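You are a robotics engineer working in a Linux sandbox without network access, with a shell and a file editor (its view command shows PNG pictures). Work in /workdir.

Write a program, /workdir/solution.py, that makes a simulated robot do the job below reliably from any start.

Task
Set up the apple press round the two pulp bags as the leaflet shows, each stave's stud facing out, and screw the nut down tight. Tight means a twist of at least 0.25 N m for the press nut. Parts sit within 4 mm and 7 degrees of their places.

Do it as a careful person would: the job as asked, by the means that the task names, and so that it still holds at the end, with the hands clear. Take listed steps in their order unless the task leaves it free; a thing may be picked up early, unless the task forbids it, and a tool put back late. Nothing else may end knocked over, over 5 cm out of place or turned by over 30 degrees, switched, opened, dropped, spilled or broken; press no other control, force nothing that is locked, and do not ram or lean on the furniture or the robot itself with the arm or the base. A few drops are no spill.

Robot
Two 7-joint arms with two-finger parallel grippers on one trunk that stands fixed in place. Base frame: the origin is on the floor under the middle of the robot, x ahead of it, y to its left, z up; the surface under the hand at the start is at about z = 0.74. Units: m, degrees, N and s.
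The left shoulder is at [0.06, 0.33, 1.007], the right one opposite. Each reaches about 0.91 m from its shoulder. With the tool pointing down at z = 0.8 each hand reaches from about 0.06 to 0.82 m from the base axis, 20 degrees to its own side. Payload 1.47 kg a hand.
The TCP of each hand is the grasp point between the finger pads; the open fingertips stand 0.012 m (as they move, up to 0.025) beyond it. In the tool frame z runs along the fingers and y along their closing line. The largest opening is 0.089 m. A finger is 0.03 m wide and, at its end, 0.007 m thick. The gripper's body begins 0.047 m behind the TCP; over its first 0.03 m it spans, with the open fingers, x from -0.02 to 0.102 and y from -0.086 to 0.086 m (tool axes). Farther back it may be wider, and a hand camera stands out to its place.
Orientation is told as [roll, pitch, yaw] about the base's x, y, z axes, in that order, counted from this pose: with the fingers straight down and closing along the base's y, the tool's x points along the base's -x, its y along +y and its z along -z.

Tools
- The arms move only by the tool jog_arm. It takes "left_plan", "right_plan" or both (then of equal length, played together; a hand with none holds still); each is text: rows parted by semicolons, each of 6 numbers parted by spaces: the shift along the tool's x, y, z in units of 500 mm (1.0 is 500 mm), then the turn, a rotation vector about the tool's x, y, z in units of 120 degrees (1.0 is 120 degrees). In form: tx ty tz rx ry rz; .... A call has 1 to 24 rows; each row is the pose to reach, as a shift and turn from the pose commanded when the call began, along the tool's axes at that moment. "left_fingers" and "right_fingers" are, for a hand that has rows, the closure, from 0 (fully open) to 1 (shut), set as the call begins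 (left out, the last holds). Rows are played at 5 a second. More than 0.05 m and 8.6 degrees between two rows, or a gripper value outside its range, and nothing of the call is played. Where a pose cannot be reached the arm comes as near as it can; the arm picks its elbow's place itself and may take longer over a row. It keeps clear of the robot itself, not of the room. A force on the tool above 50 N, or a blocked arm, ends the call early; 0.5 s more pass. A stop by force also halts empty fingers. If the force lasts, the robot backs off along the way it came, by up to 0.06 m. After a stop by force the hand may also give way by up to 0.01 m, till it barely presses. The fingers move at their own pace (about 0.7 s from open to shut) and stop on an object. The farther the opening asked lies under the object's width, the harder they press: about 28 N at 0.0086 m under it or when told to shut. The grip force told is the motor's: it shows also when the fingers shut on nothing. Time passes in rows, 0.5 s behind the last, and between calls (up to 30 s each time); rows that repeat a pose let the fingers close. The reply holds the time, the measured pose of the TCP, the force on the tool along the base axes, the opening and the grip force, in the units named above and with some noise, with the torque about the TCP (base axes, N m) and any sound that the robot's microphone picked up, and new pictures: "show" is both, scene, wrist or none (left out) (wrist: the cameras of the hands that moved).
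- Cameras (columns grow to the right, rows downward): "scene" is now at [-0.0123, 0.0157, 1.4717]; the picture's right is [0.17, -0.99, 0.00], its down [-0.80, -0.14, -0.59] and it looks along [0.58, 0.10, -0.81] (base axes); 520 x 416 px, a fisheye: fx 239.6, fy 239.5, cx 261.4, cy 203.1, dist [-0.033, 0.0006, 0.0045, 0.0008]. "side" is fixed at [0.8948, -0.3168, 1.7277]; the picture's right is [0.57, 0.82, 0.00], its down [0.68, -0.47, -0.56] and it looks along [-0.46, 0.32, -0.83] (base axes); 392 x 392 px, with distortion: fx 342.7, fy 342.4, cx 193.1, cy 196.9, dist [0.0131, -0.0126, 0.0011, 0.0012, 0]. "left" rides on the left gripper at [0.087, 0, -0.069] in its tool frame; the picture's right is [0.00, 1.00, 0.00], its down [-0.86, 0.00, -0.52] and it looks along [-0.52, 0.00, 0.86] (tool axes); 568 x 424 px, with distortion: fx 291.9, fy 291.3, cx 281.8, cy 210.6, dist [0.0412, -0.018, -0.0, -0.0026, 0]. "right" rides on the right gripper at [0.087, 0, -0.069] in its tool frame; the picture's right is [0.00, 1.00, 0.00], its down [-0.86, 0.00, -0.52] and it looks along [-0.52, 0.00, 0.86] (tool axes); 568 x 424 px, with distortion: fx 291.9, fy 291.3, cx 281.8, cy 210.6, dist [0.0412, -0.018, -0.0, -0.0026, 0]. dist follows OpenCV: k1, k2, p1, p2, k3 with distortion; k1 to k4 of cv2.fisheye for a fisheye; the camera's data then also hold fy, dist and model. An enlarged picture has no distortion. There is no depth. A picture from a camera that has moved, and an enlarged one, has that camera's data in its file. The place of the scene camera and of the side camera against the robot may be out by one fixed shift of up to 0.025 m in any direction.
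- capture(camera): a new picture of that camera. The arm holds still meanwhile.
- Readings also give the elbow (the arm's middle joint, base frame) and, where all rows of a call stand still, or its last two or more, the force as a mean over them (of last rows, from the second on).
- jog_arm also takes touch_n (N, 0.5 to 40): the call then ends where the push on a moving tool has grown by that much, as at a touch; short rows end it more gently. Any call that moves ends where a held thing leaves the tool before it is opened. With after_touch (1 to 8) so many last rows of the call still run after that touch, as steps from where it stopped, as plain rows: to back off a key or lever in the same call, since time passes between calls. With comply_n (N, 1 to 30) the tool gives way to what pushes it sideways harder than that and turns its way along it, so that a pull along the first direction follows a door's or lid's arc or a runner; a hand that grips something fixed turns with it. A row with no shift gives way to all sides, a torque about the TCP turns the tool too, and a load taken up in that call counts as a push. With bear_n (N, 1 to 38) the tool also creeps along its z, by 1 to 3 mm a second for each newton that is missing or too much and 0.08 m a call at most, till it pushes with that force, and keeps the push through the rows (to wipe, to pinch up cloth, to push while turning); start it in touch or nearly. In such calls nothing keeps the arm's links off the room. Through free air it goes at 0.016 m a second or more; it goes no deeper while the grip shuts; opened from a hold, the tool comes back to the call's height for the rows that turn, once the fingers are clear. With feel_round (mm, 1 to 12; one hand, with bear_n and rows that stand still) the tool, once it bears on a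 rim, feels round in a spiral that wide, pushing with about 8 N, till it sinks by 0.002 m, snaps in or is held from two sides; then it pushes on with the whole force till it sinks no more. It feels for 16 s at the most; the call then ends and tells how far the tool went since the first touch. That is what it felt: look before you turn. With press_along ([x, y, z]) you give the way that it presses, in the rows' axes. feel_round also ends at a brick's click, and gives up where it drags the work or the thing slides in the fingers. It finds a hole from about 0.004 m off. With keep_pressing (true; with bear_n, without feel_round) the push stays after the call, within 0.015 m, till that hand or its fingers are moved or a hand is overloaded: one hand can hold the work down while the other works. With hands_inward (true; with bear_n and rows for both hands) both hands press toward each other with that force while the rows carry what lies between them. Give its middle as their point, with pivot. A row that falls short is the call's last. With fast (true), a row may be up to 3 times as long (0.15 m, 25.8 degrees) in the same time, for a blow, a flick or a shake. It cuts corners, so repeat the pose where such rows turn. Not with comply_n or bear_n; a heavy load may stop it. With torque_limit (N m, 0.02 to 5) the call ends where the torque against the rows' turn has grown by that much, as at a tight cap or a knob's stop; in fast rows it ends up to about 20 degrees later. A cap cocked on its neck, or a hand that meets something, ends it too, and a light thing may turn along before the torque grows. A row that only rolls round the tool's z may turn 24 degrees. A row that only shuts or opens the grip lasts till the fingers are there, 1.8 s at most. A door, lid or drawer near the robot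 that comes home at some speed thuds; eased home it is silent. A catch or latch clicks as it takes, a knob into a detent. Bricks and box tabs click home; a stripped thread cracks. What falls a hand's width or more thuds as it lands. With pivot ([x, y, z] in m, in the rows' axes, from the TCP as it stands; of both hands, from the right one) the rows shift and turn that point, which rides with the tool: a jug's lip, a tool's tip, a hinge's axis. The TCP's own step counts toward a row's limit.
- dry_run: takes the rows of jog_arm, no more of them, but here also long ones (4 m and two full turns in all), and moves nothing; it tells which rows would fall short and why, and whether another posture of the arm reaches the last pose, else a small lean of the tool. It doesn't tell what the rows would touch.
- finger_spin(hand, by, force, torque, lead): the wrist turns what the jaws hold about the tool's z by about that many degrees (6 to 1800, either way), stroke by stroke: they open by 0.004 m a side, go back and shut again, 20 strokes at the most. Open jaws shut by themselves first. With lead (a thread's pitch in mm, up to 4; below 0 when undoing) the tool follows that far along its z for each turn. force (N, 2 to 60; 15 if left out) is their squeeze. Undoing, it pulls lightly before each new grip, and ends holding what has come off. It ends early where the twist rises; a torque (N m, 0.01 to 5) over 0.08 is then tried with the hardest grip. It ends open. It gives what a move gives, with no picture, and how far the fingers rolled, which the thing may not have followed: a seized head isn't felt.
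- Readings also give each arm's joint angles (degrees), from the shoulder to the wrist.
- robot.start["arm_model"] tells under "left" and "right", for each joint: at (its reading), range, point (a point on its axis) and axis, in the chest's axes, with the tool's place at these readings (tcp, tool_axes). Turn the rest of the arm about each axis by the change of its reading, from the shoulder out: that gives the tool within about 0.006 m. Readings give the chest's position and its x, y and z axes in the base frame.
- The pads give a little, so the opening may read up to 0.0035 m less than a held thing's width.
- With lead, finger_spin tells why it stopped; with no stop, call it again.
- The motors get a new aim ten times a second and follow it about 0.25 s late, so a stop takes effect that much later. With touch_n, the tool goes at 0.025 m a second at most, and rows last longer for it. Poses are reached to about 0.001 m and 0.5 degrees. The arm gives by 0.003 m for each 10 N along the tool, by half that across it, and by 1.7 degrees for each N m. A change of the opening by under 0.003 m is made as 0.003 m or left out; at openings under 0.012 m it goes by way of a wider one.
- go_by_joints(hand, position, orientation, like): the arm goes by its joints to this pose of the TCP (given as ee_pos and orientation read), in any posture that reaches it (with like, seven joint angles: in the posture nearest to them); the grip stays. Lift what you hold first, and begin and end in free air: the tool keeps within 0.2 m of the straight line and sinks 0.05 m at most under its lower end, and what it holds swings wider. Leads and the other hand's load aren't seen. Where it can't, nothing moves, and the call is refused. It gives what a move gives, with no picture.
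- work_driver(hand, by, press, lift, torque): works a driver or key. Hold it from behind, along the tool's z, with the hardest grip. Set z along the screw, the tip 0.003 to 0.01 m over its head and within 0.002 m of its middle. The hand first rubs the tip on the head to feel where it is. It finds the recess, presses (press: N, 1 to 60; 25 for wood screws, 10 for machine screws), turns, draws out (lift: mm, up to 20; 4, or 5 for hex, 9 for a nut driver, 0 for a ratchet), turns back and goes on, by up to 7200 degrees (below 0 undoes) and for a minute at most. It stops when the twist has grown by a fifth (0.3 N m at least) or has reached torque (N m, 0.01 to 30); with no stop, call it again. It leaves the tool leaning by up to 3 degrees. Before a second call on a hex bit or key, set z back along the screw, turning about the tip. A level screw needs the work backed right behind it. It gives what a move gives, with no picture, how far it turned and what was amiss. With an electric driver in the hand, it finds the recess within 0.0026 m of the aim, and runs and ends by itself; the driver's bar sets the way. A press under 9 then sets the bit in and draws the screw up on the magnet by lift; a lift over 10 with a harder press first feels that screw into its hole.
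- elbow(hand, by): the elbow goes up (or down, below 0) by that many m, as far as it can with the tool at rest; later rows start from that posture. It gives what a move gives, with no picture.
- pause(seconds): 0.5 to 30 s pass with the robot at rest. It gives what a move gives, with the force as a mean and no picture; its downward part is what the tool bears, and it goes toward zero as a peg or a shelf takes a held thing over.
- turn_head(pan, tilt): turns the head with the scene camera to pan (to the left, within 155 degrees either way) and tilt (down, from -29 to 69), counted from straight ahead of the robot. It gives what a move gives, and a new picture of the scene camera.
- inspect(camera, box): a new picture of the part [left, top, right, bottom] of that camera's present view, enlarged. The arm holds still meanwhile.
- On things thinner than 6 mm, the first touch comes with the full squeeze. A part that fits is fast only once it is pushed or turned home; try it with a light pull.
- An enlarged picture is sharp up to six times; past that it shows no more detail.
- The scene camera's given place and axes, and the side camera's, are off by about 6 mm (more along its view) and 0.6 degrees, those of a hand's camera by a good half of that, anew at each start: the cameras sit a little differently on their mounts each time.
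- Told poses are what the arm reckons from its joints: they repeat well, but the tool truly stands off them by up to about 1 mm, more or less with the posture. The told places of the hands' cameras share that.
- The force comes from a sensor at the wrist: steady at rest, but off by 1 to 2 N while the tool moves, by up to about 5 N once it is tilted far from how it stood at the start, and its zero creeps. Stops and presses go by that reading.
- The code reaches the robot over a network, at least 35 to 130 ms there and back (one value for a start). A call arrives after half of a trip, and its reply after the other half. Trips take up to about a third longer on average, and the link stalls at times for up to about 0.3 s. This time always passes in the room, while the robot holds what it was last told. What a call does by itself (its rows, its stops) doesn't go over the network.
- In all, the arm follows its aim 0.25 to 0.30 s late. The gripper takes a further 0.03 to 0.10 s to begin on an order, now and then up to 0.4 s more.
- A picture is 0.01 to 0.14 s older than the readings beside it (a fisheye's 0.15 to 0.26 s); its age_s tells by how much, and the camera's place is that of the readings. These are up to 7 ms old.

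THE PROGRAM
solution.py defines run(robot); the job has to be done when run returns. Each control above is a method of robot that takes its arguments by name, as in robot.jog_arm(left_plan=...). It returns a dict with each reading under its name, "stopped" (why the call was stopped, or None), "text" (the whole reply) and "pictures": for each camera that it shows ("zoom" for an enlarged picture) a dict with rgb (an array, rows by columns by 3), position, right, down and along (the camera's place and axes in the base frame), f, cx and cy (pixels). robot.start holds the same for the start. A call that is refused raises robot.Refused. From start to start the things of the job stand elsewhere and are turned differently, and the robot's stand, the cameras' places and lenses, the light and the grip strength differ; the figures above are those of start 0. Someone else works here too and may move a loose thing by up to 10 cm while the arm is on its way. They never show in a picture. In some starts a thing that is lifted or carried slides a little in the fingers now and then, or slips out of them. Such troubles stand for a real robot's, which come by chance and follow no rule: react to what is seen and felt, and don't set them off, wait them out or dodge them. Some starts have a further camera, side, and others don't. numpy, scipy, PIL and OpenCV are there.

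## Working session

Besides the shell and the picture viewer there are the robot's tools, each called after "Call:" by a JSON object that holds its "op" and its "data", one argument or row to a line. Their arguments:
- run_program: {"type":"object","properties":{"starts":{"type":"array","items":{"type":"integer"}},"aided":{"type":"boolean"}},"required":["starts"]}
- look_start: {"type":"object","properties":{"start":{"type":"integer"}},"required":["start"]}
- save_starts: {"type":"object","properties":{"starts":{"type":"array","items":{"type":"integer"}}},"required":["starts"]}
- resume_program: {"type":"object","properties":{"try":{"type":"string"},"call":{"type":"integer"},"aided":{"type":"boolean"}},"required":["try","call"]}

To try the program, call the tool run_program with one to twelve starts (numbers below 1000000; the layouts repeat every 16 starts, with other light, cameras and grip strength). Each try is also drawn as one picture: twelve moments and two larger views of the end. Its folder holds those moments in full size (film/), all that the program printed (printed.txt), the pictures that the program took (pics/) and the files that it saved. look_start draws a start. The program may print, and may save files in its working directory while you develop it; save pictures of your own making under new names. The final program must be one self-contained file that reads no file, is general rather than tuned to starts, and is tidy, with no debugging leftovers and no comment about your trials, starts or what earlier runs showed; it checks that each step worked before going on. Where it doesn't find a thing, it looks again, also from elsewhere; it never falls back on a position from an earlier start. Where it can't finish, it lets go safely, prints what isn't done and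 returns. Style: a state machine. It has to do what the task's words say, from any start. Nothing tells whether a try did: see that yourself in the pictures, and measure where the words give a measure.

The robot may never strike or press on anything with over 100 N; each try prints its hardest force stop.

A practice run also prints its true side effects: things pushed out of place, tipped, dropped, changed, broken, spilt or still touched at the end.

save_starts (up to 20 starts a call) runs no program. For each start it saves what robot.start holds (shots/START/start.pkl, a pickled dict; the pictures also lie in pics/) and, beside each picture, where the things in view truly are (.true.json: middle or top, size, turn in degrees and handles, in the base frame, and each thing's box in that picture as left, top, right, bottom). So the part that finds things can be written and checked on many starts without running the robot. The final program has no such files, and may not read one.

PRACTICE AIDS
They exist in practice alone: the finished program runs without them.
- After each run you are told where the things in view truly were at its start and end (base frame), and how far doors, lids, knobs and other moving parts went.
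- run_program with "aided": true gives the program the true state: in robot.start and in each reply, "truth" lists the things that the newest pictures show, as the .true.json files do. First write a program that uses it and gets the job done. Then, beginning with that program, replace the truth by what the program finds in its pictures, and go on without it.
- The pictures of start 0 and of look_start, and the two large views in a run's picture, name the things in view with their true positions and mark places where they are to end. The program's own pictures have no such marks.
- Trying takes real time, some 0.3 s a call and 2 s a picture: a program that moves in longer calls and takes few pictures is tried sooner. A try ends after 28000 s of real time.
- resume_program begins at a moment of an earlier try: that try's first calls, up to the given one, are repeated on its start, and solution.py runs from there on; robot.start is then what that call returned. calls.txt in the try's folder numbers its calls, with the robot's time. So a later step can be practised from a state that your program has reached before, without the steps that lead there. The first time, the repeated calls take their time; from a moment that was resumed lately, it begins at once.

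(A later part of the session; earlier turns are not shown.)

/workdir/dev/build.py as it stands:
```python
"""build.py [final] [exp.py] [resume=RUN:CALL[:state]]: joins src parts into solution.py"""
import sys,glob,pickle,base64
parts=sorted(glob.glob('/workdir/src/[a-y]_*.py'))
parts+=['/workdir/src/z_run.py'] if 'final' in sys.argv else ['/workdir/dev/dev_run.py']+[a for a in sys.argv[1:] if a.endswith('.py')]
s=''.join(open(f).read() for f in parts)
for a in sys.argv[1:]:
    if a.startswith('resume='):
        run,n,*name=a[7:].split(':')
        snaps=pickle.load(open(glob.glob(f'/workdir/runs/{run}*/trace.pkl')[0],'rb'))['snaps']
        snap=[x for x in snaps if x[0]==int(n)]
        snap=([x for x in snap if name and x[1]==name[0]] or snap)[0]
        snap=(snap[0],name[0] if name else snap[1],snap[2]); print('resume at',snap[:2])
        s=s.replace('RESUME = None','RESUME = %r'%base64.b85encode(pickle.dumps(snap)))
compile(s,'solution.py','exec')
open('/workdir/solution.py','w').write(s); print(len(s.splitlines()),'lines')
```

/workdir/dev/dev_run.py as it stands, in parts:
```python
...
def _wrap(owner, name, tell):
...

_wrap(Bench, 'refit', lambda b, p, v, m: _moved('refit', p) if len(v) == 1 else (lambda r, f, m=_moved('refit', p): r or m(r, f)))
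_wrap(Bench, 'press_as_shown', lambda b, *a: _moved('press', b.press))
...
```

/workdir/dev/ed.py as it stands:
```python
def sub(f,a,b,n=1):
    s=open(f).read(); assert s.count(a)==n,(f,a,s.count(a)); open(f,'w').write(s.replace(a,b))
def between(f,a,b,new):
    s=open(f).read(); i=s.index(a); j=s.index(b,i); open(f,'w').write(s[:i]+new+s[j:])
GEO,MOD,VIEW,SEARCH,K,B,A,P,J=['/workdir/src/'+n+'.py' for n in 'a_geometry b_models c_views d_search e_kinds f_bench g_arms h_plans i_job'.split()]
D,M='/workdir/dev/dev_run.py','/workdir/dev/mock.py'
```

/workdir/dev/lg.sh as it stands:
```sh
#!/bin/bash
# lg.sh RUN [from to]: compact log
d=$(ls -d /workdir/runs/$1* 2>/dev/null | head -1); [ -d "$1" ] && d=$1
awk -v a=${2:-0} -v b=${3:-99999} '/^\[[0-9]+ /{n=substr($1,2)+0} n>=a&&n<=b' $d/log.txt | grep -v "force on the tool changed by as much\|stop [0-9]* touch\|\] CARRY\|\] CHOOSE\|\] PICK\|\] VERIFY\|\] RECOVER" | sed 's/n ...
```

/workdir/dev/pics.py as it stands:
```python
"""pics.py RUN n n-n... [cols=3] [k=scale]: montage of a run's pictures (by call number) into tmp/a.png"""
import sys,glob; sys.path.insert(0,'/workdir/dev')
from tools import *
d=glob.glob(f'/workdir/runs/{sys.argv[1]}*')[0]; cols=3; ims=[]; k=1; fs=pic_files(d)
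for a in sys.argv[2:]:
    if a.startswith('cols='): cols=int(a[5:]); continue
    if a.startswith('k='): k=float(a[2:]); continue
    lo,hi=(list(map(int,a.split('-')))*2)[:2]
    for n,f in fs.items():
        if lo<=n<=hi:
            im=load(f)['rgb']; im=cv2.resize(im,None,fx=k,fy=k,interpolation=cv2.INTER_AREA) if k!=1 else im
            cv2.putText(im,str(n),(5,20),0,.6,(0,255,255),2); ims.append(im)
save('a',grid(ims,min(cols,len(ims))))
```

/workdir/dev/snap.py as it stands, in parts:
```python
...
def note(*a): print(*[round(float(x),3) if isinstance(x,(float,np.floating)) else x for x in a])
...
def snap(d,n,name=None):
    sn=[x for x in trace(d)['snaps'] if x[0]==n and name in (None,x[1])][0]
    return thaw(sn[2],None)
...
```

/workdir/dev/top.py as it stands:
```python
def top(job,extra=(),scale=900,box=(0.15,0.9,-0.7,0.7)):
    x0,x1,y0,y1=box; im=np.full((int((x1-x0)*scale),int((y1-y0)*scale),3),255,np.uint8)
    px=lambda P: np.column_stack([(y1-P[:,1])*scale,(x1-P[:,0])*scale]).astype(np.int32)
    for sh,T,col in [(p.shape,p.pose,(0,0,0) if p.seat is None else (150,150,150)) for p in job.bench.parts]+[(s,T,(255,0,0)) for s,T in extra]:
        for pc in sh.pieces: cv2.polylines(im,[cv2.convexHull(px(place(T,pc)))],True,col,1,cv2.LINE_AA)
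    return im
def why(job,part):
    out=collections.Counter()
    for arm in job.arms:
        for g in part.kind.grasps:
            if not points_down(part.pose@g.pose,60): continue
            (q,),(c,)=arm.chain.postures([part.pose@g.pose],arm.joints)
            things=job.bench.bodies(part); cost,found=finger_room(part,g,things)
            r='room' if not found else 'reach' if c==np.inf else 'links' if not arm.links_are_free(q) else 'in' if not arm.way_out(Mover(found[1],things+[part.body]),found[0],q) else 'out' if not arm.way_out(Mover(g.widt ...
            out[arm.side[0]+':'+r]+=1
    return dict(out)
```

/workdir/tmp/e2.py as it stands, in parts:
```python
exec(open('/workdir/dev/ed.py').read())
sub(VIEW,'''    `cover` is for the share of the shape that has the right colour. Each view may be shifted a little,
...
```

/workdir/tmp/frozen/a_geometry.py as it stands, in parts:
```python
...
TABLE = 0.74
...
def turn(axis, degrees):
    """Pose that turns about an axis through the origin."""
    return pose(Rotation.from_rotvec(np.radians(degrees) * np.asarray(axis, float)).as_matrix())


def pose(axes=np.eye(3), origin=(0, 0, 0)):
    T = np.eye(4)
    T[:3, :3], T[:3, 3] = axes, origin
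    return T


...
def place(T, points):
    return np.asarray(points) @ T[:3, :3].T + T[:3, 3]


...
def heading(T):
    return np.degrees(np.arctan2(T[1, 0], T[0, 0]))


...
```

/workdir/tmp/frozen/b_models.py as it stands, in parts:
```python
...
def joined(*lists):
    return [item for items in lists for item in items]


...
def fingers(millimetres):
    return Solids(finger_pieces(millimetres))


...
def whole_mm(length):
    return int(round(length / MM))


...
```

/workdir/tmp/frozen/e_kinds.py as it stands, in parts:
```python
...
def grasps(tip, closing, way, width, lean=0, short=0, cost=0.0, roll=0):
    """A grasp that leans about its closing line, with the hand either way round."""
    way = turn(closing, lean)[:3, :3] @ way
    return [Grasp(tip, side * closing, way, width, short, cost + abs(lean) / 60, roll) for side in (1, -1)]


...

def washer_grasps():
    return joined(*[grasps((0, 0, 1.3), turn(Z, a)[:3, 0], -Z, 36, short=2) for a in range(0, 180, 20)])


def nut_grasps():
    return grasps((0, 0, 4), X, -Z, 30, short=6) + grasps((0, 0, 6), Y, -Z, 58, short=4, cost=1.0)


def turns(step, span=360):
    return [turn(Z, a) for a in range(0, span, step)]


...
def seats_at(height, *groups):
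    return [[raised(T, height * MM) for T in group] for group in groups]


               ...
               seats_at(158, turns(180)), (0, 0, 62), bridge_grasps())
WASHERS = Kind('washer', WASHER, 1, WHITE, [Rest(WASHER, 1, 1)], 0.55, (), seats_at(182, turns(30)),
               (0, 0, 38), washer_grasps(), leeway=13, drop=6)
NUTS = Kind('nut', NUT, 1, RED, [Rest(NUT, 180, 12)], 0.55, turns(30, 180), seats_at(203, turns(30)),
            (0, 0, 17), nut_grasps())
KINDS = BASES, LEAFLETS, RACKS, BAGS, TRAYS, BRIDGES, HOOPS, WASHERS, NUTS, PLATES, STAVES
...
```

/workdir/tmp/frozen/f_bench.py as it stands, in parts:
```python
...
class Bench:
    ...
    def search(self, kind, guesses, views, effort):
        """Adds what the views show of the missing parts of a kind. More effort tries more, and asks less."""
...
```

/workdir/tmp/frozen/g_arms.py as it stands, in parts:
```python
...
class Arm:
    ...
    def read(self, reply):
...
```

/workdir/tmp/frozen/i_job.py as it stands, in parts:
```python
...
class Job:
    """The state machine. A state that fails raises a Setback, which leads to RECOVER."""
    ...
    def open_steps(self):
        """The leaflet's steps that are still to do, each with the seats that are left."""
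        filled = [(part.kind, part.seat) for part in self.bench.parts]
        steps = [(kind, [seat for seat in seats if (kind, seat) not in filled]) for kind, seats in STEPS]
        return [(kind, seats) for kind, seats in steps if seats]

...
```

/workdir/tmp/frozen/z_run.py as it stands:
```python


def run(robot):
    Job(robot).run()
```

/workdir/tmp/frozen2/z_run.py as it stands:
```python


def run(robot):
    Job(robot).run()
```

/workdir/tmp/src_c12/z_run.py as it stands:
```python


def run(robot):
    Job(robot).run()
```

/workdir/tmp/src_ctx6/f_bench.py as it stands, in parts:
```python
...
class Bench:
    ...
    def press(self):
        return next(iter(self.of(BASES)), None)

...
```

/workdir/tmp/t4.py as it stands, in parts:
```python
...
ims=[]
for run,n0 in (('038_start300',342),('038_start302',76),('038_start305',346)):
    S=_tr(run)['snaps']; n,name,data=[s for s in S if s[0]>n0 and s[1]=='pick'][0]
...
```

View /workdir/tmp/a.png

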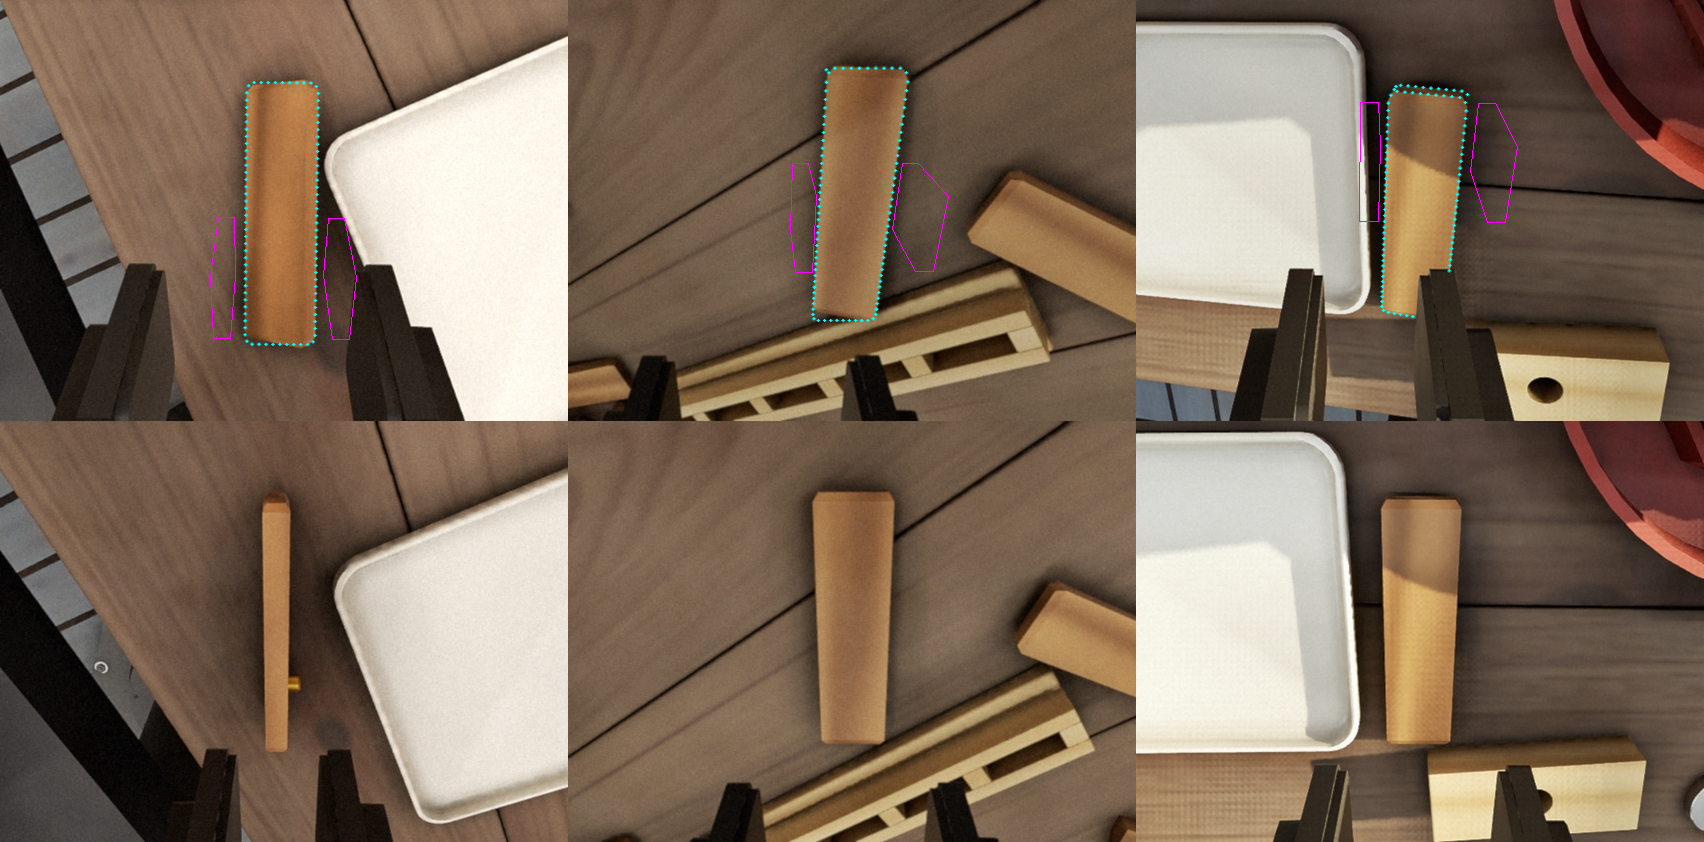

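```bash
cd /workdir; cat dev/stress.py; sed -n 1,200p dev/mock.py | cut -c1-220
```

```text
"""stress.py RUN...: moves the next part about (<=10 cm, or anywhere with 'all') and sees whether a plan is found"""
exec(open('/workdir/dev/snap.py').read()); exec(open('/workdir/dev/top.py').read())
rng=np.random.default_rng(int(os.environ.get('SEED',0))); N=int(os.environ.get('N',12))
for run in sys.argv[1:]:
    done=set()
    for n,name,data in _tr(run)['snaps']:
        if name!='choose': continue
        job=thaw(data,None); steps=job.open_steps()
        if not steps: continue
        kind,seats=steps[0]; key=(kind.name,len(seats),seats[0]>4)
        if key in done or (kind is STAVES and (len(seats)>1 or seats[0]<5)) or len(job.bench.loose(kind))!=1: continue
        done.add(key); part=job.bench.loose(kind)[0]; T0=part.pose; out=collections.Counter(); t=time.time()
        for k in range(N):
            for _ in range(200):
                by=turn(Z,rng.uniform(0,360))[:3,0]*rng.uniform(.05,.1); m=place(T0,part.shape.middle)
                T=shift(by)@shift(m)@turn(Z,rng.uniform(-40,40))@shift(-m)@T0
                g=gap(part.shape,T,job.bench.bodies(part),.03)
                if .003<g<(.029 if _<150 else 1): break
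            else: continue
            part.pose=T; pl=job.planner.pick([part],seats); how='pick' if pl[0]<7 else 'aside' if pl[1] else None
            how=how or ('drag' if job.planner.drag([part],seats)[1] else 'neigh' if job.planner.pick(job.bench.neighbours([part]),[])[1] else 'NONE')
            out[how]+=1
            if how=='NONE':
                near=min((p for p in job.bench.parts if p is not part),key=lambda p:gap(*part.body,[p.body],.1))
                print('  NONE',run,n,kind.name,(part.middle*1000).round(),round(heading(T)),'gap',round(g*1000),near.kind.name,why(job,part),flush=True)
                pickle.dump((run,n,T),open(f'/workdir/tmp/stress/{run}_{n}_{k}.pkl','wb'))
        print(run,kind.name,dict(out),round(time.time()-t),flush=True)
"""mock.py START [opts]: runs the program against a crude stand-in for the robot, built from my own models"""
import sys,os; sys.path.insert(0,'/workdir/dev')
exec(compile(open('/workdir/dev/lib.py').read(),'/workdir/dev/lib.py','exec'))
exec(compile(open('/workdir/dev/dev_run.py').read(),'/workdir/dev/dev_run.py','exec'))
KN={k.name:k for k in KINDS}; NM={'pulp bag':'bag','press hoop':'hoop','bridge block':'bridge','press':'press base'}
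def world(s):
    lab=pickle.load(open('/workdir/tmp/lab.pkl','rb'))[s]; det=pickle.load(open(f'/workdir/tmp/det{s}.pkl','rb'))
    ps=[Part(KN[NM.get(n,n)],T) for n,T in lab]+[Part(KN[n],T) for n,T in det if n in('rack','tray','washer','nut')]
    P=ps[0].pose
    L=pickle.load(open('/workdir/tmp/leaf.pkl','rb'))[s]
    if s in (17,22,27,31,24): L=on_table(P[0,3]+(.2 if s!=31 else .17),P[1,3],3)
    ps.append(Part(LEAFLETS,L))
    if not any(p.kind is WASHERS for p in ps): ps.append(Part(WASHERS,on_table(P[0,3]-.215,P[1,3]-.075,0)))
    return ps
def decal(o,z): return prism(o,z-1,z+.05)
COL={'press base':(150,45,40),'nut':(150,45,40),'leaflet':(225,225,220),'washer':(220,220,222),'tray':(215,215,210),'rack':(240,215,150),'bag':(238,208,135),'bridge':(240,218,160),'hoop':(55,55,58),'stave':(205,150,88),'
def planes_of(pieces): return [(p*MM,np.unique(ConvexHull(p*MM).equations.round(6)+0.,axis=0)) for p in pieces]
DRAW={k.name:[(a,b,COL[k.name]) for a,b in planes_of([p/MM for p in k.shape.pieces])] for k in KINDS}
DRAW['stave'][1]=(*DRAW['stave'][1][:2],(190,165,40)); DRAW['press base'][0]=(*DRAW['press base'][0][:2],(200,200,205))
for n,ps,c in (('press base',[decal(turned(rectangle(56.7,67.4,-15.3,15.3),a),52) for a in SOCKET_ANGLES],(70,20,18)),('press base',[box(-48,48,-6,6,36,44)],(175,60,50)),
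    ('rack',[decal(rectangle(-5.5,5.5,y-19,y+19),28) for y in range(-96,97,48)],(170,125,70)),('bridge',[decal(circle(8,16),24)],(80,65,40)),('washer',[decal(circle(7.6,16),10)],(70,65,60)),('nut',[decal(circle(7.4,16),2
    DRAW[n]+=[(a,b,c) for a,b in planes_of(ps)]
LIGHT=unit([.3,.45,1])
def render(things,C,f,c,size=(568,424)):
    u,v=np.meshgrid((np.arange(size[0])-c[0])/f,(np.arange(size[1])-c[1])/f); D=np.dstack([u,v,np.ones_like(u)]).astype(np.float32)
    dz=D@C[2,:3].astype(np.float32); Zb=np.where(dz<-1e-3,(TABLE-C[2,3])/np.minimum(dz,-1e-3),9).astype(np.float32)
    im=np.empty(D.shape,np.float32); im[:]=(128,104,84)
    for pieces,T in things:
        A=inverse(C)@T; shade=(T[:3,:3].T@LIGHT)
        for pts,pl,col in pieces:
            q=place(A,pts)
            if q[:,2].max()<.01: continue
            if q[:,2].min()<.01: x0,y0,x1,y1=0,0,*size
            else:
                p=q[:,:2]/q[:,2:]*f+c; x0,y0=np.maximum(p.min(0).astype(int),0); x1,y1=np.minimum(p.max(0).astype(int)+2,size)
            if x1<=x0 or y1<=y0: continue
            n=(pl[:,:3]@A[:3,:3].T); d=(pl[:,3]-n@A[:3,3]).astype(np.float32); n=n.astype(np.float32)
            R=D[y0:y1,x0:x1]; en=np.zeros(R.shape[:2],np.float32); lv=en+9; k=np.zeros(R.shape[:2],np.int16)
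            for i in range(len(n)):
                r=R[...,0]*n[i,0]+R[...,1]*n[i,1]+n[i,2]
                with np.errstate(all='ignore'): t=-d[i]/r
                if d[i]>0:
                    t=np.where(r<0,t,99); m=t>en; en=np.where(m,t,en); k[m]=i
                else: lv=np.minimum(lv,np.where(r>0,t,99))
            hit=(en<lv)&(en<Zb[y0:y1,x0:x1]+1e-5)&(en>0)
            Zb[y0:y1,x0:x1][hit]=en[hit]; im[y0:y1,x0:x1][hit]=(.82+.2*pl[:,:3]@shade)[k[hit],None]*np.array(col)
    return np.clip(cv2.GaussianBlur(im,(0,0),.6),0,255).astype(np.uint8)
@functools.cache
def hand_draw(w): return [(a,b,(25,25,25)) for a,b in planes_of(finger_pieces(w))]
FLOOR=Solids([prism(circle(102,24),29,36),*ring(99,102.3,36,54,24)]); FLOOR_NUT=Solids([prism(circle(7,12),30,203)])
class Mock:
    class Refused(Exception): pass
    def __init__(s,n,opts):
        s.start=pickle.load(open(f'/workdir/shots/{n%16}/start.pkl','rb')); s.parts=world(n); s.t=0; s.opts=opts; s.rng=np.random.default_rng(int(opts.get('seed',0)))
        s.ch={k:Chain(s.start,k) for k in('left','right')}; s.q={k:np.radians(s.start[k+'_joint angles']) for k in s.ch}
        s.T={k:tool_of(s.start,k) for k in s.ch}; s.w={k:FULL_OPENING for k in s.ch}; s.hold={k:None for k in s.ch}
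        s.mount={k:Camera(s.start['pictures'][k],s.T[k]).mount for k in s.ch}; s.hits=0; s.spun=0
    def reply(s,stopped=None,pics=None):
        r=dict(t=s.t,stopped=stopped,text='',pictures=pics or {})
        for k in s.ch:
            r.update({k+'_ee_pos':s.T[k][:3,3].copy(),k+'_orientation':Rotation.from_matrix((s.T[k]@DOWN)[:3,:3]).as_euler('xyz',degrees=True),k+'_joint angles':np.degrees(s.q[k]),k+'_opening':s.w[k],k+'_contact_force':n
            h=s.hold[k]
            if h and h[0].kind is HOOPS:
                F=-2.6*Z*np.clip((h[0].pose[2,3]-TABLE-.1215)/.001,0,1); r[k+'_contact_force']=F; r[k+'_moment']=np.cross(h[0].middle-s.T[k][:3,3],F)
            if h and h[0].kind is NUTS: r[k+'_moment']=Z*np.clip((s.spun-900)*.01,0,9)
        return r
    def room(s,k,T,spare=None):
        h=s.hold[k]; o='left' if k=='right' else 'right'
        th=[p for p in s.parts if not(h and p is h[0]) and p is not spare]
        r=Mover(s.w[k],[p.body for p in th]+[(gripper(whole_mm(s.w[o])),s.T[o])]).room(T,.002)
        if h:
            P=s.parts[0]; near=np.linalg.norm((T@h[1])[:2,3]-P.pose[:2,3])<.075
            r=min(r,gap(h[0].shape,T@h[1],[((FLOOR_NUT if h[0].kind is NUTS else FLOOR) if p is P and near else p.shape,p.pose) for p in th],min(.002,place(T@h[1],h[0].shape.corners)[:,2].min()-TABLE)))
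        return r
    def put(s,k,T):
        s.T[k]=T
        if s.hold[k]: s.hold[k][0].pose=T@s.hold[k][1]
    def fingers(s,k,w):
        if s.hold[k] and w<=s.w[k]: return
        s.hold[k]=None
        if w<s.w[k]:
            g=np.mgrid[-.014:.0141:.002,-s.w[k]/2:s.w[k]/2:.0005,fingertip(s.w[k])-.036:fingertip(s.w[k]):.002].reshape(3,-1).T
            for p in s.parts:
                if np.linalg.norm(p.middle-s.T[k][:3,3])>.15 or not p.kind.grasps: continue
                y=g[p.shape.distance(place(inverse(p.pose)@s.T[k],g))<0,1]
                if len(y) and np.ptp(y)>w:
                    p.pose=shift(-s.T[k][:3,1]*(y.max()+y.min())/2)@p.pose; w=np.ptp(y)+.0005; s.hold[k]=(p,inverse(s.T[k])@p.pose); break
        s.w[k]=w
    def jog_arm(s,**a):
        k='left' if 'left_plan' in a else 'right'; base=s.T[k]; rows=[np.array(r.split(),float) for r in a[k+'_plan'].split(';')]
        Ts=[base@twist(r*np.repeat([.5,np.radians(120)],3)) for r in rows]
        for A,B in zip([base]+Ts,Ts):
            d,an=apart(A,B); roll=abs(untwist(inverse(A)@B)[3:5]).max()<1e-3
            if d>.05 or an>(24 if roll else 8.6): raise s.Refused('row too long %.3f %.1f'%(d,an))
        if k+'_fingers' in a: s.fingers(k,(1-a[k+'_fingers'])*FULL_OPENING); s.t+=.4
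        drag=None
        if 'bear_n' in a and not s.hold[k]: drag=min(s.parts,key=lambda p:gap(gripper(0),base,[p.body],.01))
        s.t+=.5; r0=s.room(k,base,drag)
        for T in Ts:
            s.t+=.2; q,ok=s.ch[k].solve(T[None],s.q[k][None],8,False)
            if not ok[0]: note('   MOCK fell short'); return s.reply()
            r=s.room(k,T,drag)
            if 'touch_n' in a and r<min(r0,0)-.0002:
                for U in line(s.T[k],T,.0004):
                    s.put(k,U)
                    if s.room(k,U)<min(r0,0)-.0002: break
                return s.reply('touch')
            if r<min(r0,0)-.0015: note('   MOCK COLLISION jog',r); s.hits+=1
            if drag: drag.pose=shift(T[:3,3]-s.T[k][:3,3])@drag.pose
            if s.hold[k] and s.hold[k][0].kind is NUTS and apart(s.T[k],T)[0]<.002: s.spun+=np.degrees(untwist(inverse(s.T[k])@T)[5])
            s.q[k]=q[0]; s.put(k,T)
            if s.spun>900+100*a.get('torque_limit',99): return s.reply('torque')
        return s.reply()
    def go_by_joints(s,hand,position,orientation,like):
        k=hand; T=pose(Rotation.from_euler('xyz',orientation,degrees=True).as_matrix(),position)@DOWN
        q,ok=s.ch[k].solve(T[None],np.radians(like)[None],8,False)
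        if not ok[0]: raise s.Refused('out of reach')
        r=min(s.room(k,U) for U in s.ch[k].forward(np.linspace(s.q[k],q[0],25))[0])
        if r<0: note('   MOCK COLLISION swing',r); s.hits+=1
        s.t+=1.3+abs(q[0]-s.q[k]).max()*.6; s.q[k]=q[0]; s.put(k,T); return s.reply()
    def pause(s,seconds): s.t+=seconds; return s.reply()
    def shot(s,k,f,c):
        C=s.T[k]@s.mount[k]; th=[(DRAW[p.kind.name],p.pose) for p in s.parts]+[(hand_draw(whole_mm(s.w[j])),s.T[j]) for j in s.ch]
        pic=dict(rgb=render(th,C,f,c),f=f,cx=c[0],cy=c[1]); s.t+=.15
        if 'pics' in s.opts: cv2.imwrite('p%04d.jpg'%len(LOG),pic['rgb'][...,::-1])
        return pic
    def capture(s,camera): p=s.start['pictures'][camera]; return s.reply(pics={camera:s.shot(camera,p['f'],np.array([p['cx'],p['cy']]))})
    def inspect(s,camera,box):
        p=s.start['pictures'][camera]; z=568/(box[2]-box[0])
        return s.reply(pics={'zoom':s.shot(camera,p['f']*z,(np.array([p['cx'],p['cy']])+.5-box[:2])*z-.5)})
if __name__=='__main__':
    n=int(sys.argv[1]); opts=dict((a.split('=')+[1])[:2] for a in sys.argv[2:])
    d=f'/workdir/tmp/mock/{n}'; os.system(f'rm -rf {d}; mkdir -p {d}'); os.chdir(d)
    m=Mock(n,opts); STAVE_SPREAD=0; NUT_DOWN=1; calibrate=lambda press,views:(m.parts[0].pose.copy(),.8)
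    if 'prof' in opts:
        import cProfile,pstats; pr=cProfile.Profile(); pr.enable()
    job=run(m)
    if 'prof' in opts: pr.disable(); pstats.Stats(pr).sort_stats('cumtime').print_stats(45)
    P=m.parts[0].pose; err=[]
    for p in m.parts:
        if p.kind.seats:
            e=min((apart(P@T,p.pose) for g in p.kind.seats for T in g),key=lambda e:e[0]*1000+e[1]*(p.kind not in(NUTS,WASHERS)))
            if e[0]>.003 or e[1]>5 and p.kind not in(NUTS,WASHERS): err.append((p.kind.name,np.round(e,3)))
    print('MOCK',n,'t %.0f cpu %.0f'%(m.t,time.process_time()),'hits',m.hits,'bad',err,'states',{k:sum(s[1]==k for s in SNAPS) for k in('survey','drag','set_down','hand_over','recover')})
```

```bash
cd /workdir; export OMP_NUM_THREADS=1; mkdir -p tmp/stress; rm -f tmp/stress/*; (N=10 timeout 560 python3 dev/stress.py 038_start300 038_start303 038_start305 038_start307 > tmp/s1.txt 2>&1 &  N=10 timeout 560 python3 dev/stress.py 038_start301 038_start304 038_start308 038_start309 > tmp/s2.txt 2>&1; wait); cat tmp/s1.txt tmp/s2.txt | sed 's/038_start//' | cut -c1-190
```

```text
300 bag {'pick': 10} 28
300 stave {'pick': 10} 16
300 hoop {'pick': 10} 5
300 half plate {'pick': 10} 3
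300 bridge {'pick': 10} 4
  NONE 300 505 washer [355.  34. 745.] 14 gap 19 press base {'l:room': 17, 'l:links': 1, 'r:room': 17, 'r:links': 1}
  NONE 300 505 washer [388. -77. 745.] -22 gap 16 press base {'l:room': 18, 'r:room': 18}
  NONE 300 505 washer [387.  -9. 745.] 24 gap 19 press base {'l:room': 18, 'r:room': 18}
  NONE 300 505 washer [389. -36. 745.] 28 gap 16 press base {'l:room': 18, 'r:room': 18}
  NONE 300 505 washer [373. -14. 745.] -27 gap 19 press base {'l:room': 18, 'r:room': 18}
  NONE 300 505 washer [372. -27. 745.] -35 gap 19 press base {'l:room': 18, 'r:room': 18}
  NONE 300 505 washer [387. -27. 745.] -25 gap 19 press base {'l:room': 18, 'r:room': 18}
  NONE 300 505 washer [398.  -3. 745.] -28 gap 19 press base {'l:room': 18, 'r:room': 18}
300 washer {'NONE': 8, 'pick': 2} 8
  NONE 300 540 nut [376. -66. 752.] -57 gap 4 press base {'l:room': 4, 'r:room': 4}
  NONE 300 540 nut [371. -67. 752.] -34 gap 4 press base {'l:room': 3, 'l:links': 1, 'r:room': 3, 'r:links': 1}
300 nut {'NONE': 2, 'pick': 4, 'drag': 4} 4
303 bag {'pick': 10} 9
303 stave {'pick': 10} 109
303 hoop {'pick': 10} 4
303 half plate {'pick': 10} 8
303 bridge {'pick': 10} 13
303 washer {'pick': 10} 12
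303 nut {'pick': 10} 4
305 bag {'pick': 10} 46
301 bag {'pick': 10} 34
301 stave {'pick': 10} 8
301 hoop {'pick': 10} 6
301 half plate {'pick': 10} 5
301 bridge {'pick': 10} 8
301 washer {'pick': 10} 6
301 nut {'drag': 7, 'pick': 3} 6
304 bag {'pick': 10} 15
304 stave {'pick': 10} 9
304 hoop {'pick': 10} 5
304 half plate {'pick': 10} 4
304 bridge {'pick': 10} 5
  NONE 304 459 washer [356. -34. 744.] -37 gap 28 press base {'l:room': 3, 'l:links': 15, 'r:room': 3, 'r:links': 15}
304 washer {'pick': 9, 'NONE': 1} 9
304 nut {'pick': 10} 2
308 bag {'pick': 10} 40
308 stave {'pick': 10} 12
308 hoop {'pick': 10} 3
308 half plate {'pick': 10} 4
308 bridge {'pick': 10} 4
  NONE 308 461 washer [366. -25. 744.] -12 gap 19 press base {'l:room': 18, 'r:room': 18}
  NONE 308 461 washer [361. -38. 744.] -12 gap 19 press base {'l:room': 18, 'r:room': 18}
  NONE 308 461 washer [368.  -3. 744.] -29 gap 19 press base {'l:room': 18, 'r:room': 18}
  NONE 308 461 washer [386. -63. 744.] 16 gap 11 press base {'l:room': 18, 'r:room': 18}
  NONE 308 461 washer [344.  18. 744.] -3 gap 20 press base {'l:room': 14, 'l:links': 4, 'r:room': 14, 'r:links': 4}
  NONE 308 461 washer [345. -25. 744.] -39 gap 20 press base {'l:links': 4, 'l:room': 14, 'r:links': 4, 'r:room': 14}
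  NONE 308 461 washer [361. -24. 744.] -4 gap 19 press base {'l:room': 18, 'r:room': 18}
308 washer {'NONE': 7, 'neigh': 1, 'pick': 2} 10
308 nut {'pick': 8, 'drag': 2} 4
309 bag {'pick': 10} 14
  NONE 309 354 stave [503. 181. 747.] 22 gap 10 press base {'l:room': 168, 'r:room': 168}
309 stave {'pick': 7, 'aside': 1, 'drag': 1, 'NONE': 1} 62
309 hoop {'pick': 10} 9
309 half plate {'pick': 10} 3
309 bridge {'pick': 10} 9
309 washer {'pick': 9, 'drag': 1} 10
309 nut {'pick': 10} 2
```

```bash
cd /workdir; cat > /tmp/e.py <<'E'
exec(open('/workdir/dev/ed.py').read())
import re
for f in (A,J):
    s=open(f).read(); s,n=re.subn(r"(?m)^ *note\(.*\n","",s); open(f,'w').write(s); print(n)
between(K,"def washer_grasps():","def turns(",'''def corner_grasps(closings, width, short):
    """With the fingers' corners, the hand leaning well aside: to get a small part out from beside the press."""
    return joined(*[grasps(turn(closing, lean)[:3, :3] @ np.cross(closing, Z) * -15 * np.sign(lean) + 1.3 * Z
                           + 5 * np.cross(closing, Z) * np.sign(lean), closing, -Z, width, lean, short, 1)
                    for closing in closings for lean in (25, -25, 40, -40, 55, -55)])


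''')
sub(K,"""(), seats_at(182, turns(30)),
               (0, 0, 38), washer_grasps(), leeway=13, drop=6)""","""(), seats_at(182, turns(30)), (0, 0, 38),
               joined(*[grasps((0, 0, 1.3), T[:3, 0], -Z, 36, short=2) for T in turns(20, 180)]),
               corner_grasps([T[:3, 0] for T in turns(30, 180)], 36, 1), leeway=13, drop=6)""")
sub(K,"(0, 0, 17), nut_grasps())","""(0, 0, 17), grasps((0, 0, 4), X, -Z, 30, short=6) + grasps((0, 0, 6), Y, -Z, 58, short=4, cost=1),
            corner_grasps([X], 30, 6) + corner_grasps([Y], 58, 2))""")
sub(D,"_wrap(Bench, 'refit',","""_wrap(Arm, 'nudge', lambda a, g: lambda r, f: note('   nudge', (a.held.pose[:3, 3] * 1000) if a.held else '', round(heading(a.tool)), a.wrench))
_wrap(Bench, 'lean', lambda b, *a: lambda r, f: (r is None or abs(r) > 0.002) and note('   lean', r and r * 1000))
_wrap(Bench, 'fit_on_spindle', lambda b, *a: lambda r, f: note('   nut height', (r.pose[2, 3] - TABLE) * 1000, r.quality))
_wrap(Job, 'tighten', lambda j: lambda r, f, a=j.holder: note('   twist', (a.wrench - j.idle)[5]))
_wrap(Bench, 'refit',""")
E
python3 /tmp/e.py; grep -n "note(\|_truth" src/*; cat > tmp/t5.py <<'E'
exec(open('/workdir/dev/snap.py').read())
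for k in (WASHERS,NUTS):
  for g in k.grasps[len(k.setting):][:12:2]:
    pc=place(g.pose,fingers(whole_mm(g.width)).pieces[0]); low=pc[pc[:,2].argmin()]
    print(k.name,(g.pose[:3,2]).round(2),(low*1000).round(1))
E
python3 tmp/t5.py
```

```text
1
6
washer [ 0.    0.42 -0.91] [18.  -5.   1.3]
washer [ 0.   -0.42 -0.91] [18.   5.   1.3]
washer [ 0.    0.64 -0.77] [18.  -5.   1.3]
washer [ 0.   -0.64 -0.77] [18.   5.   1.3]
washer [ 0.    0.82 -0.57] [18.  -5.   1.3]
washer [ 0.   -0.82 -0.57] [18.   5.   1.3]
nut [ 0.    0.42 -0.91] [15.  -5.   1.3]
nut [ 0.   -0.42 -0.91] [15.   5.   1.3]
nut [ 0.    0.64 -0.77] [15.  -5.   1.3]
nut [ 0.   -0.64 -0.77] [15.   5.   1.3]
nut [ 0.    0.82 -0.57] [15.  -5.   1.3]
nut [ 0.   -0.82 -0.57] [15.   5.   1.3]
```

```bash
cd /workdir; cat > /tmp/e.py <<'E'
exec(open('/workdir/dev/ed.py').read())
between(K,"    return joined(*[grasps(turn(closing, lean)","def turns(",'''    return joined(*[grasps(1.3 * Z + 15 * np.sign(lean) * place(turn(closing, lean), np.cross(Z, closing)),
                           closing, -Z, width, lean, short, 1)
                    for closing in closings for lean in (25, -25, 40, -40, 55, -55)])


''')
E
python3 /tmp/e.py; python3 tmp/t5.py | head -3; export OMP_NUM_THREADS=1; sed -i "s/        if key in done or/        if kind.name not in os.environ.get('KINDS',kind.name) or key in done or/" dev/stress.py; export KINDS=washer,nut; (N=12 timeout 560 python3 dev/stress.py 038_start300 038_start303 038_start305 038_start307 > tmp/s1.txt 2>&1 &  N=12 timeout 560 python3 dev/stress.py 038_start301 038_start304 038_start308 038_start309 > tmp/s2.txt 2>&1; wait); cat tmp/s1.txt tmp/s2.txt | sed 's/038_start//' | cut -c1-190
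```

```text
washer [ 0.    0.42 -0.91] [18.   0.   1.3]
washer [ 0.   -0.42 -0.91] [18.  -0.   1.3]
washer [ 0.    0.64 -0.77] [18.  -0.   1.3]
  NONE 300 505 washer [402. -37. 745.] 33 gap 4 press base {'l:room': 90, 'r:room': 90}
  NONE 300 505 washer [371.  12. 745.] 12 gap 19 press base {'l:room': 90, 'r:room': 90}
  NONE 300 505 washer [391.  -0. 745.] 23 gap 19 press base {'l:room': 90, 'r:room': 90}
300 washer {'NONE': 3, 'pick': 6, 'aside': 3} 21
300 nut {'aside': 9, 'pick': 3} 16
303 washer {'pick': 12} 12
303 nut {'pick': 11, 'aside': 1} 5
305 washer {'pick': 11, 'aside': 1} 13
305 nut {'pick': 10, 'aside': 2} 9
  NONE 307 487 washer [404. -70. 744.] -31 gap 6 press base {'l:room': 90, 'r:room': 90}
  NONE 307 487 washer [ 412. -111.  744.] 28 gap 17 press base {'l:room': 90, 'r:room': 90}
  NONE 307 487 washer [386. -68. 744.] 0 gap 19 press base {'l:room': 90, 'r:room': 90}
  NONE 307 487 washer [ 374. -133.  744.] -5 gap 19 press base {'l:room': 90, 'r:room': 90}
  NONE 307 487 washer [ 394. -120.  744.] -32 gap 19 press base {'l:room': 90, 'r:room': 90}
307 washer {'NONE': 5, 'pick': 5, 'aside': 2} 27
  NONE 307 505 nut [ 394. -184.  753.] -116 gap 7 press base {'l:room': 28, 'r:room': 28}
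  NONE 307 505 nut [ 357. -138.  753.] -85 gap 3 press base {'l:room': 28, 'r:room': 28}
307 nut {'pick': 8, 'NONE': 2, 'aside': 2} 8
301 washer {'pick': 12} 9
301 nut {'aside': 3, 'pick': 9} 8
304 washer {'aside': 3, 'pick': 9} 13
304 nut {'pick': 12} 3
  NONE 308 461 washer [361.  27. 744.] -10 gap 19 press base {'l:room': 90, 'r:room': 90}
  NONE 308 461 washer [392. -32. 744.] 25 gap 14 press base {'l:room': 90, 'r:room': 90}
  NONE 308 461 washer [380.  -3. 744.] -9 gap 19 press base {'l:room': 90, 'r:room': 90}
308 washer {'pick': 6, 'NONE': 3, 'aside': 3} 19
308 nut {'aside': 7, 'pick': 5} 13
309 washer {'pick': 10, 'aside': 2} 14
309 nut {'pick': 12} 2
```

```bash
cd /workdir; cat > dev/slides.py <<'E'
import sys,glob,re,numpy as np,collections
tot=collections.Counter()
for d in sorted(sum([glob.glob(f'/workdir/runs/{p}*') for p in sys.argv[1:]],[])):
    out=[];k=0;st=''
    try: L=open(d+'/log.txt').read().splitlines()
    except OSError: continue
    for l in L:
        if l.startswith('['): st=l.split()[3]
        if l.strip().startswith('grip'): k=0; gs=st
        m=re.match(r'\s+load (\w+)( plate)? .*q ([\d.]+).*\[(.*)\]',l)
        if m:
            v=np.array(m[4].split(),float); k+=1; tot[m[1]]+=k==1
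            if m[1]!='stave' and (np.linalg.norm(v[:3])>3 or abs(v[3:5]).max()>4): out.append(f'{m[1]}#{k}:{v[2]:.0f}/{abs(v[3:5]).max():.0f}')
            elif m[1]=='stave' and np.linalg.norm(v[:3])>4.5: out.append(f'{gs[0]}{st[0]}#{k}:{np.linalg.norm(v[:3]):.0f}')
        m=re.search(r'SETBACK the (.*) left the',l)
        if m: out.append(f'DROP({m[1]},{st})')
    if out: print(d[-12:],' '.join(out))
print(tot)
E
python3 dev/slides.py 033 034 037 038
```

```text
033_start212 PH#1:5 HI#2:7 DROP(nut,PICK)
033_start214 bag#1:-2/8 hoop#4:3/2 DROP(nut,PICK)
033_start215 PH#1:9 PH#3:6
034_start209 bag#1:-1/4 bag#1:-1/2
034_start216 bag#1:-0/2 PH#1:6 HL#1:5 HL#3:8 HI#2:5 PH#1:6
034_start218 PH#1:5 DROP(stave,INSPECT) HL#1:6 HL#3:9
034_start219 bag#1:-1/3 PH#1:6 PH#1:6 HI#4:6
034_start220 bag#1:-1/2
034_start221 bag#1:-0/2 hoop#1:-8/5
034_start223 bag#1:0/4 PH#1:7 PH#1:9 PH#2:7 hoop#1:-22/15 half#3:-2/5 half#4:-2/6 nut#1:-2/1
034_start226 PH#1:5 half#1:-6/2 half#1:-4/2 DROP(washer,LINE_UP)
037_start222 washer#1:-2/2
037_start224 PH#1:6 HI#2:5 PH#1:7 bridge#1:-4/0
037_start225 bag#1:2/3 PH#1:7 PH#6:11 HH#1:7
037_start227 bag#1:-1/4 bag#1:-0/8 PH#1:7 half#1:0/6
037_start232 HL#1:7
037_start233 bag#1:-0/2 PH#3:11 PH#7:5 hoop#2:-7/5
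037_start238 bag#1:-1/3 HL#1:6 PH#1:5 DROP(stave,PICK)
037_start239 PH#1:5
038_start300 PH#1:5 DROP(washer,PICK)
038_start301 PH#1:6
038_start302 bag#1:-1/4 bag#1:-2/3 DROP(stave,PICK) DROP(stave,PICK) PH#1:10
038_start303 bag#1:-1/4 PH#1:5 PH#1:7 half#1:-4/2
038_start305 DROP(bag,PICK) bag#1:-0/4 DROP(stave,PICK) PH#1:6 hoop#1:-4/3 half#2:-4/3
038_start306 bag#1:-0/1 bag#1:-1/3 DROP(stave,PICK) PH#1:7 washer#1:-3/1
038_start307 bag#1:-2/3 half#1:-4/2
038_start308 bag#1:-1/3
038_start309 bag#1:-0/1 HI#2:8 hoop#3:-7/5 hoop#4:-4/1 DROP(half plate,PICK)
Counter({'stave': 730, 'bag': 72, 'half': 72, 'hoop': 36, 'bridge': 35, 'washer': 34, 'nut': 34})
```

```bash
cd /workdir; cat > exp/corner.py <<'E'


_choose = Job.choose
_USED = set()
def choose(self):
    kind = next(iter(self.open_steps()), (NUTS, []))[0]
    if kind in (WASHERS, NUTS) and kind not in _USED:
        every = kind.grasps
        kind.grasps = [g for g in every[len(kind.setting):] if abs(-g.pose[2, 2] - np.cos(np.radians(40))) < 0.02]
        try:
            return _choose(self)
        finally:
            kind.grasps = every
    return _choose(self)
Job.choose = choose
_pick = Job.pick
def pick(self):
    _USED.add(self.plan.part.kind)
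    return _pick(self)
Job.pick = pick
STOP_AFTER = lambda job, name: name == 'screw'
E
grep "LOOK Pick . washer" runs/038_start304/log.txt | cut -c1-80; python3 dev/build.py exp/corner.py resume=038_start304:459:choose
```

```text
[459 t=883 cpu=121] LOOK Pick l washer at [264 -11 744] tip [ 0  0 26] z [ 0. -0
resume at (459, 'choose')
2603 lines
```

Call:
{"op": "resume_program", "data": {
  "try": "038_start304",
  "call": 459
}}

```text
start 304: the program ran to its end; ended at 931 s after 32 calls; force stops 0; side effects: press nut is still touched; picture: runs/039_start304/film.png
truly, at the start (base frame, m): pulp bag middle [0.353, 0.3, 0.784], turned 92.0 degrees; half plate middle [0.303, 0.459, 0.761], turned -116.0 degrees; pulp bag middle [0.356, 0.218, 0.784], turned -88.0 degrees; half plate middle [0.607, -0.177, 0.761], turned 3.0 degrees; stave middle [0.501, 0.514, 0.746], turned 130.0 degrees; stave middle [0.471, 0.278, 0.746], turned -21.0 degrees; stave middle [0.389, 0.399, 0.746], turned 171.0 degrees; stave middle [0.333, 0.376, 0.75], turned -13.0 degrees; stave middle [0.629, 0.167, 0.746], turned 159.0 degrees; stave middle [0.596, -0.288, 0.746], turned 174.0 degrees; stave middle [0.437, -0.445, 0.746], turned 49.0 degrees; stave middle [0.382, -0.443, 0.746], turned 45.0 degrees; stave middle [0.441, -0.192, 0.759], turned 76.0 degrees; stave middle [0.426, -0.374, 0.748], turned 80.0 degrees; press hoop middle [0.397, -0.186, 0.748], turned 85.0 degrees; bridge block middle [0.269, 0.107, 0.752], turned -85.0 degrees
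truly, at the end (base frame, m): pulp bag middle [0.486, 0.08, 0.816], turned 91.0 degrees; half plate middle [0.486, 0.017, 0.877], turned -91.0 degrees; pulp bag middle [0.486, 0.019, 0.816], turned -91.0 degrees; half plate middle [0.485, 0.081, 0.877], turned 90.0 degrees; stave middle [0.523, 0.103, 0.832], turned 144.0 degrees; stave middle [0.423, 0.069, 0.832], turned -108.0 degrees; stave middle [0.485, -0.016, 0.832], turned 0.0 degrees; stave middle [0.446, -0.003, 0.832], turned -36.0 degrees; stave middle [0.485, 0.115, 0.832], turned -180.0 degrees; stave middle [0.547, 0.07, 0.832], turned 108.0 degrees; stave middle [0.547, 0.03, 0.832], turned 72.0 degrees; stave middle [0.523, -0.003, 0.832], turned 36.0 degrees; stave middle [0.447, 0.103, 0.832], turned -144.0 degrees; stave middle [0.423, 0.03, 0.832], turned -72.0 degrees; press hoop middle [0.486, 0.049, 0.87], turned 90.0 degrees; bridge block middle [0.486, 0.049, 0.91], turned -90.0 degrees
```

```bash
cd /workdir; W=150 sh dev/lg.sh 039_start304; python3 dev/pics.py 039_start304 459-500 cols=3 k=0.8
```

```text
[459 t=879,2] LOOK Pick l washer at [264 -11 744] tip [2 -4 30] z [-0.32 0.56 -0.77] o0.045 way 2
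 refit washer True q 0.734 c 0.864 n 58.0 [-0.2 -0.8 0. 0. 0. -0.1]
 ease [-0.4 0. 0.2 0.5 0.1 0. ] [-0.2 1.5 0.4]
 grip 33.1 [-0.3 1.6 0.5] [-0.5 0.1 0.5]
[468 t=894,2] LINE_UP Placing l washer at [346 -69 864] tip [489 49 958] z [-0.64 0.01 -0.77] o0.046 seat 0
 load washer q 0.709 n 51.0 [-1.4 2.3 0. -0.2 0.3 0.1]
 press press base q 0.495 n 22.0 [0.3 -7.9 -0.1 -0. 0. 0. ]
[472 t=899,3] SEAT 
 feel True [-2.7 0.2 -3.6 0.1 -0.2 0.3] [0.9 1.5 0.9 -0.18 0.06 0.17]
 seated washer True q 0.741 n 36.0 [-0. -0.5 -0.4 0.3 0.2 -0. ]
[477 t=907,3] LOOK Pick l nut at [258 -93 753] tip [2 0 27] z [-0.31 0.56 -0.77] o0.067 way 2
 refit nut True q 0.766 c 0.997 n 98.0 [0.8 -0.1 0.5 0. 0.1 0.1]
 ease [1.1 -0.3 0.1 -0. -0.4 0.2] [0. 1.5 0.5]
 grip 58.0 [0.1 1.8 0.5] [-0.6 0.3 0.4]
[485 t=921,4] LINE_UP Placing l nut at [358 -93 874] tip [488 49 970] z [-0.65 0. -0.76] o0.068 seat 0
 load nut q 0.692 n 60.0 [1.8 0.2 -0.1 -0.1 -3.6 -0. ]
 press press base q 0.487 n 13.0 [0.5 0.4 -0.1 -0. 0. 0. ]
[489 t=926,5] SEAT 
 feel True [-4.2 -0. -5.9 0.2 0.1 -0.2] [0.7 1.4 0.1 -0.14 -0.01 0.17]
[491 t=930,5] SCREW 
END 491 930.5 4.595
```

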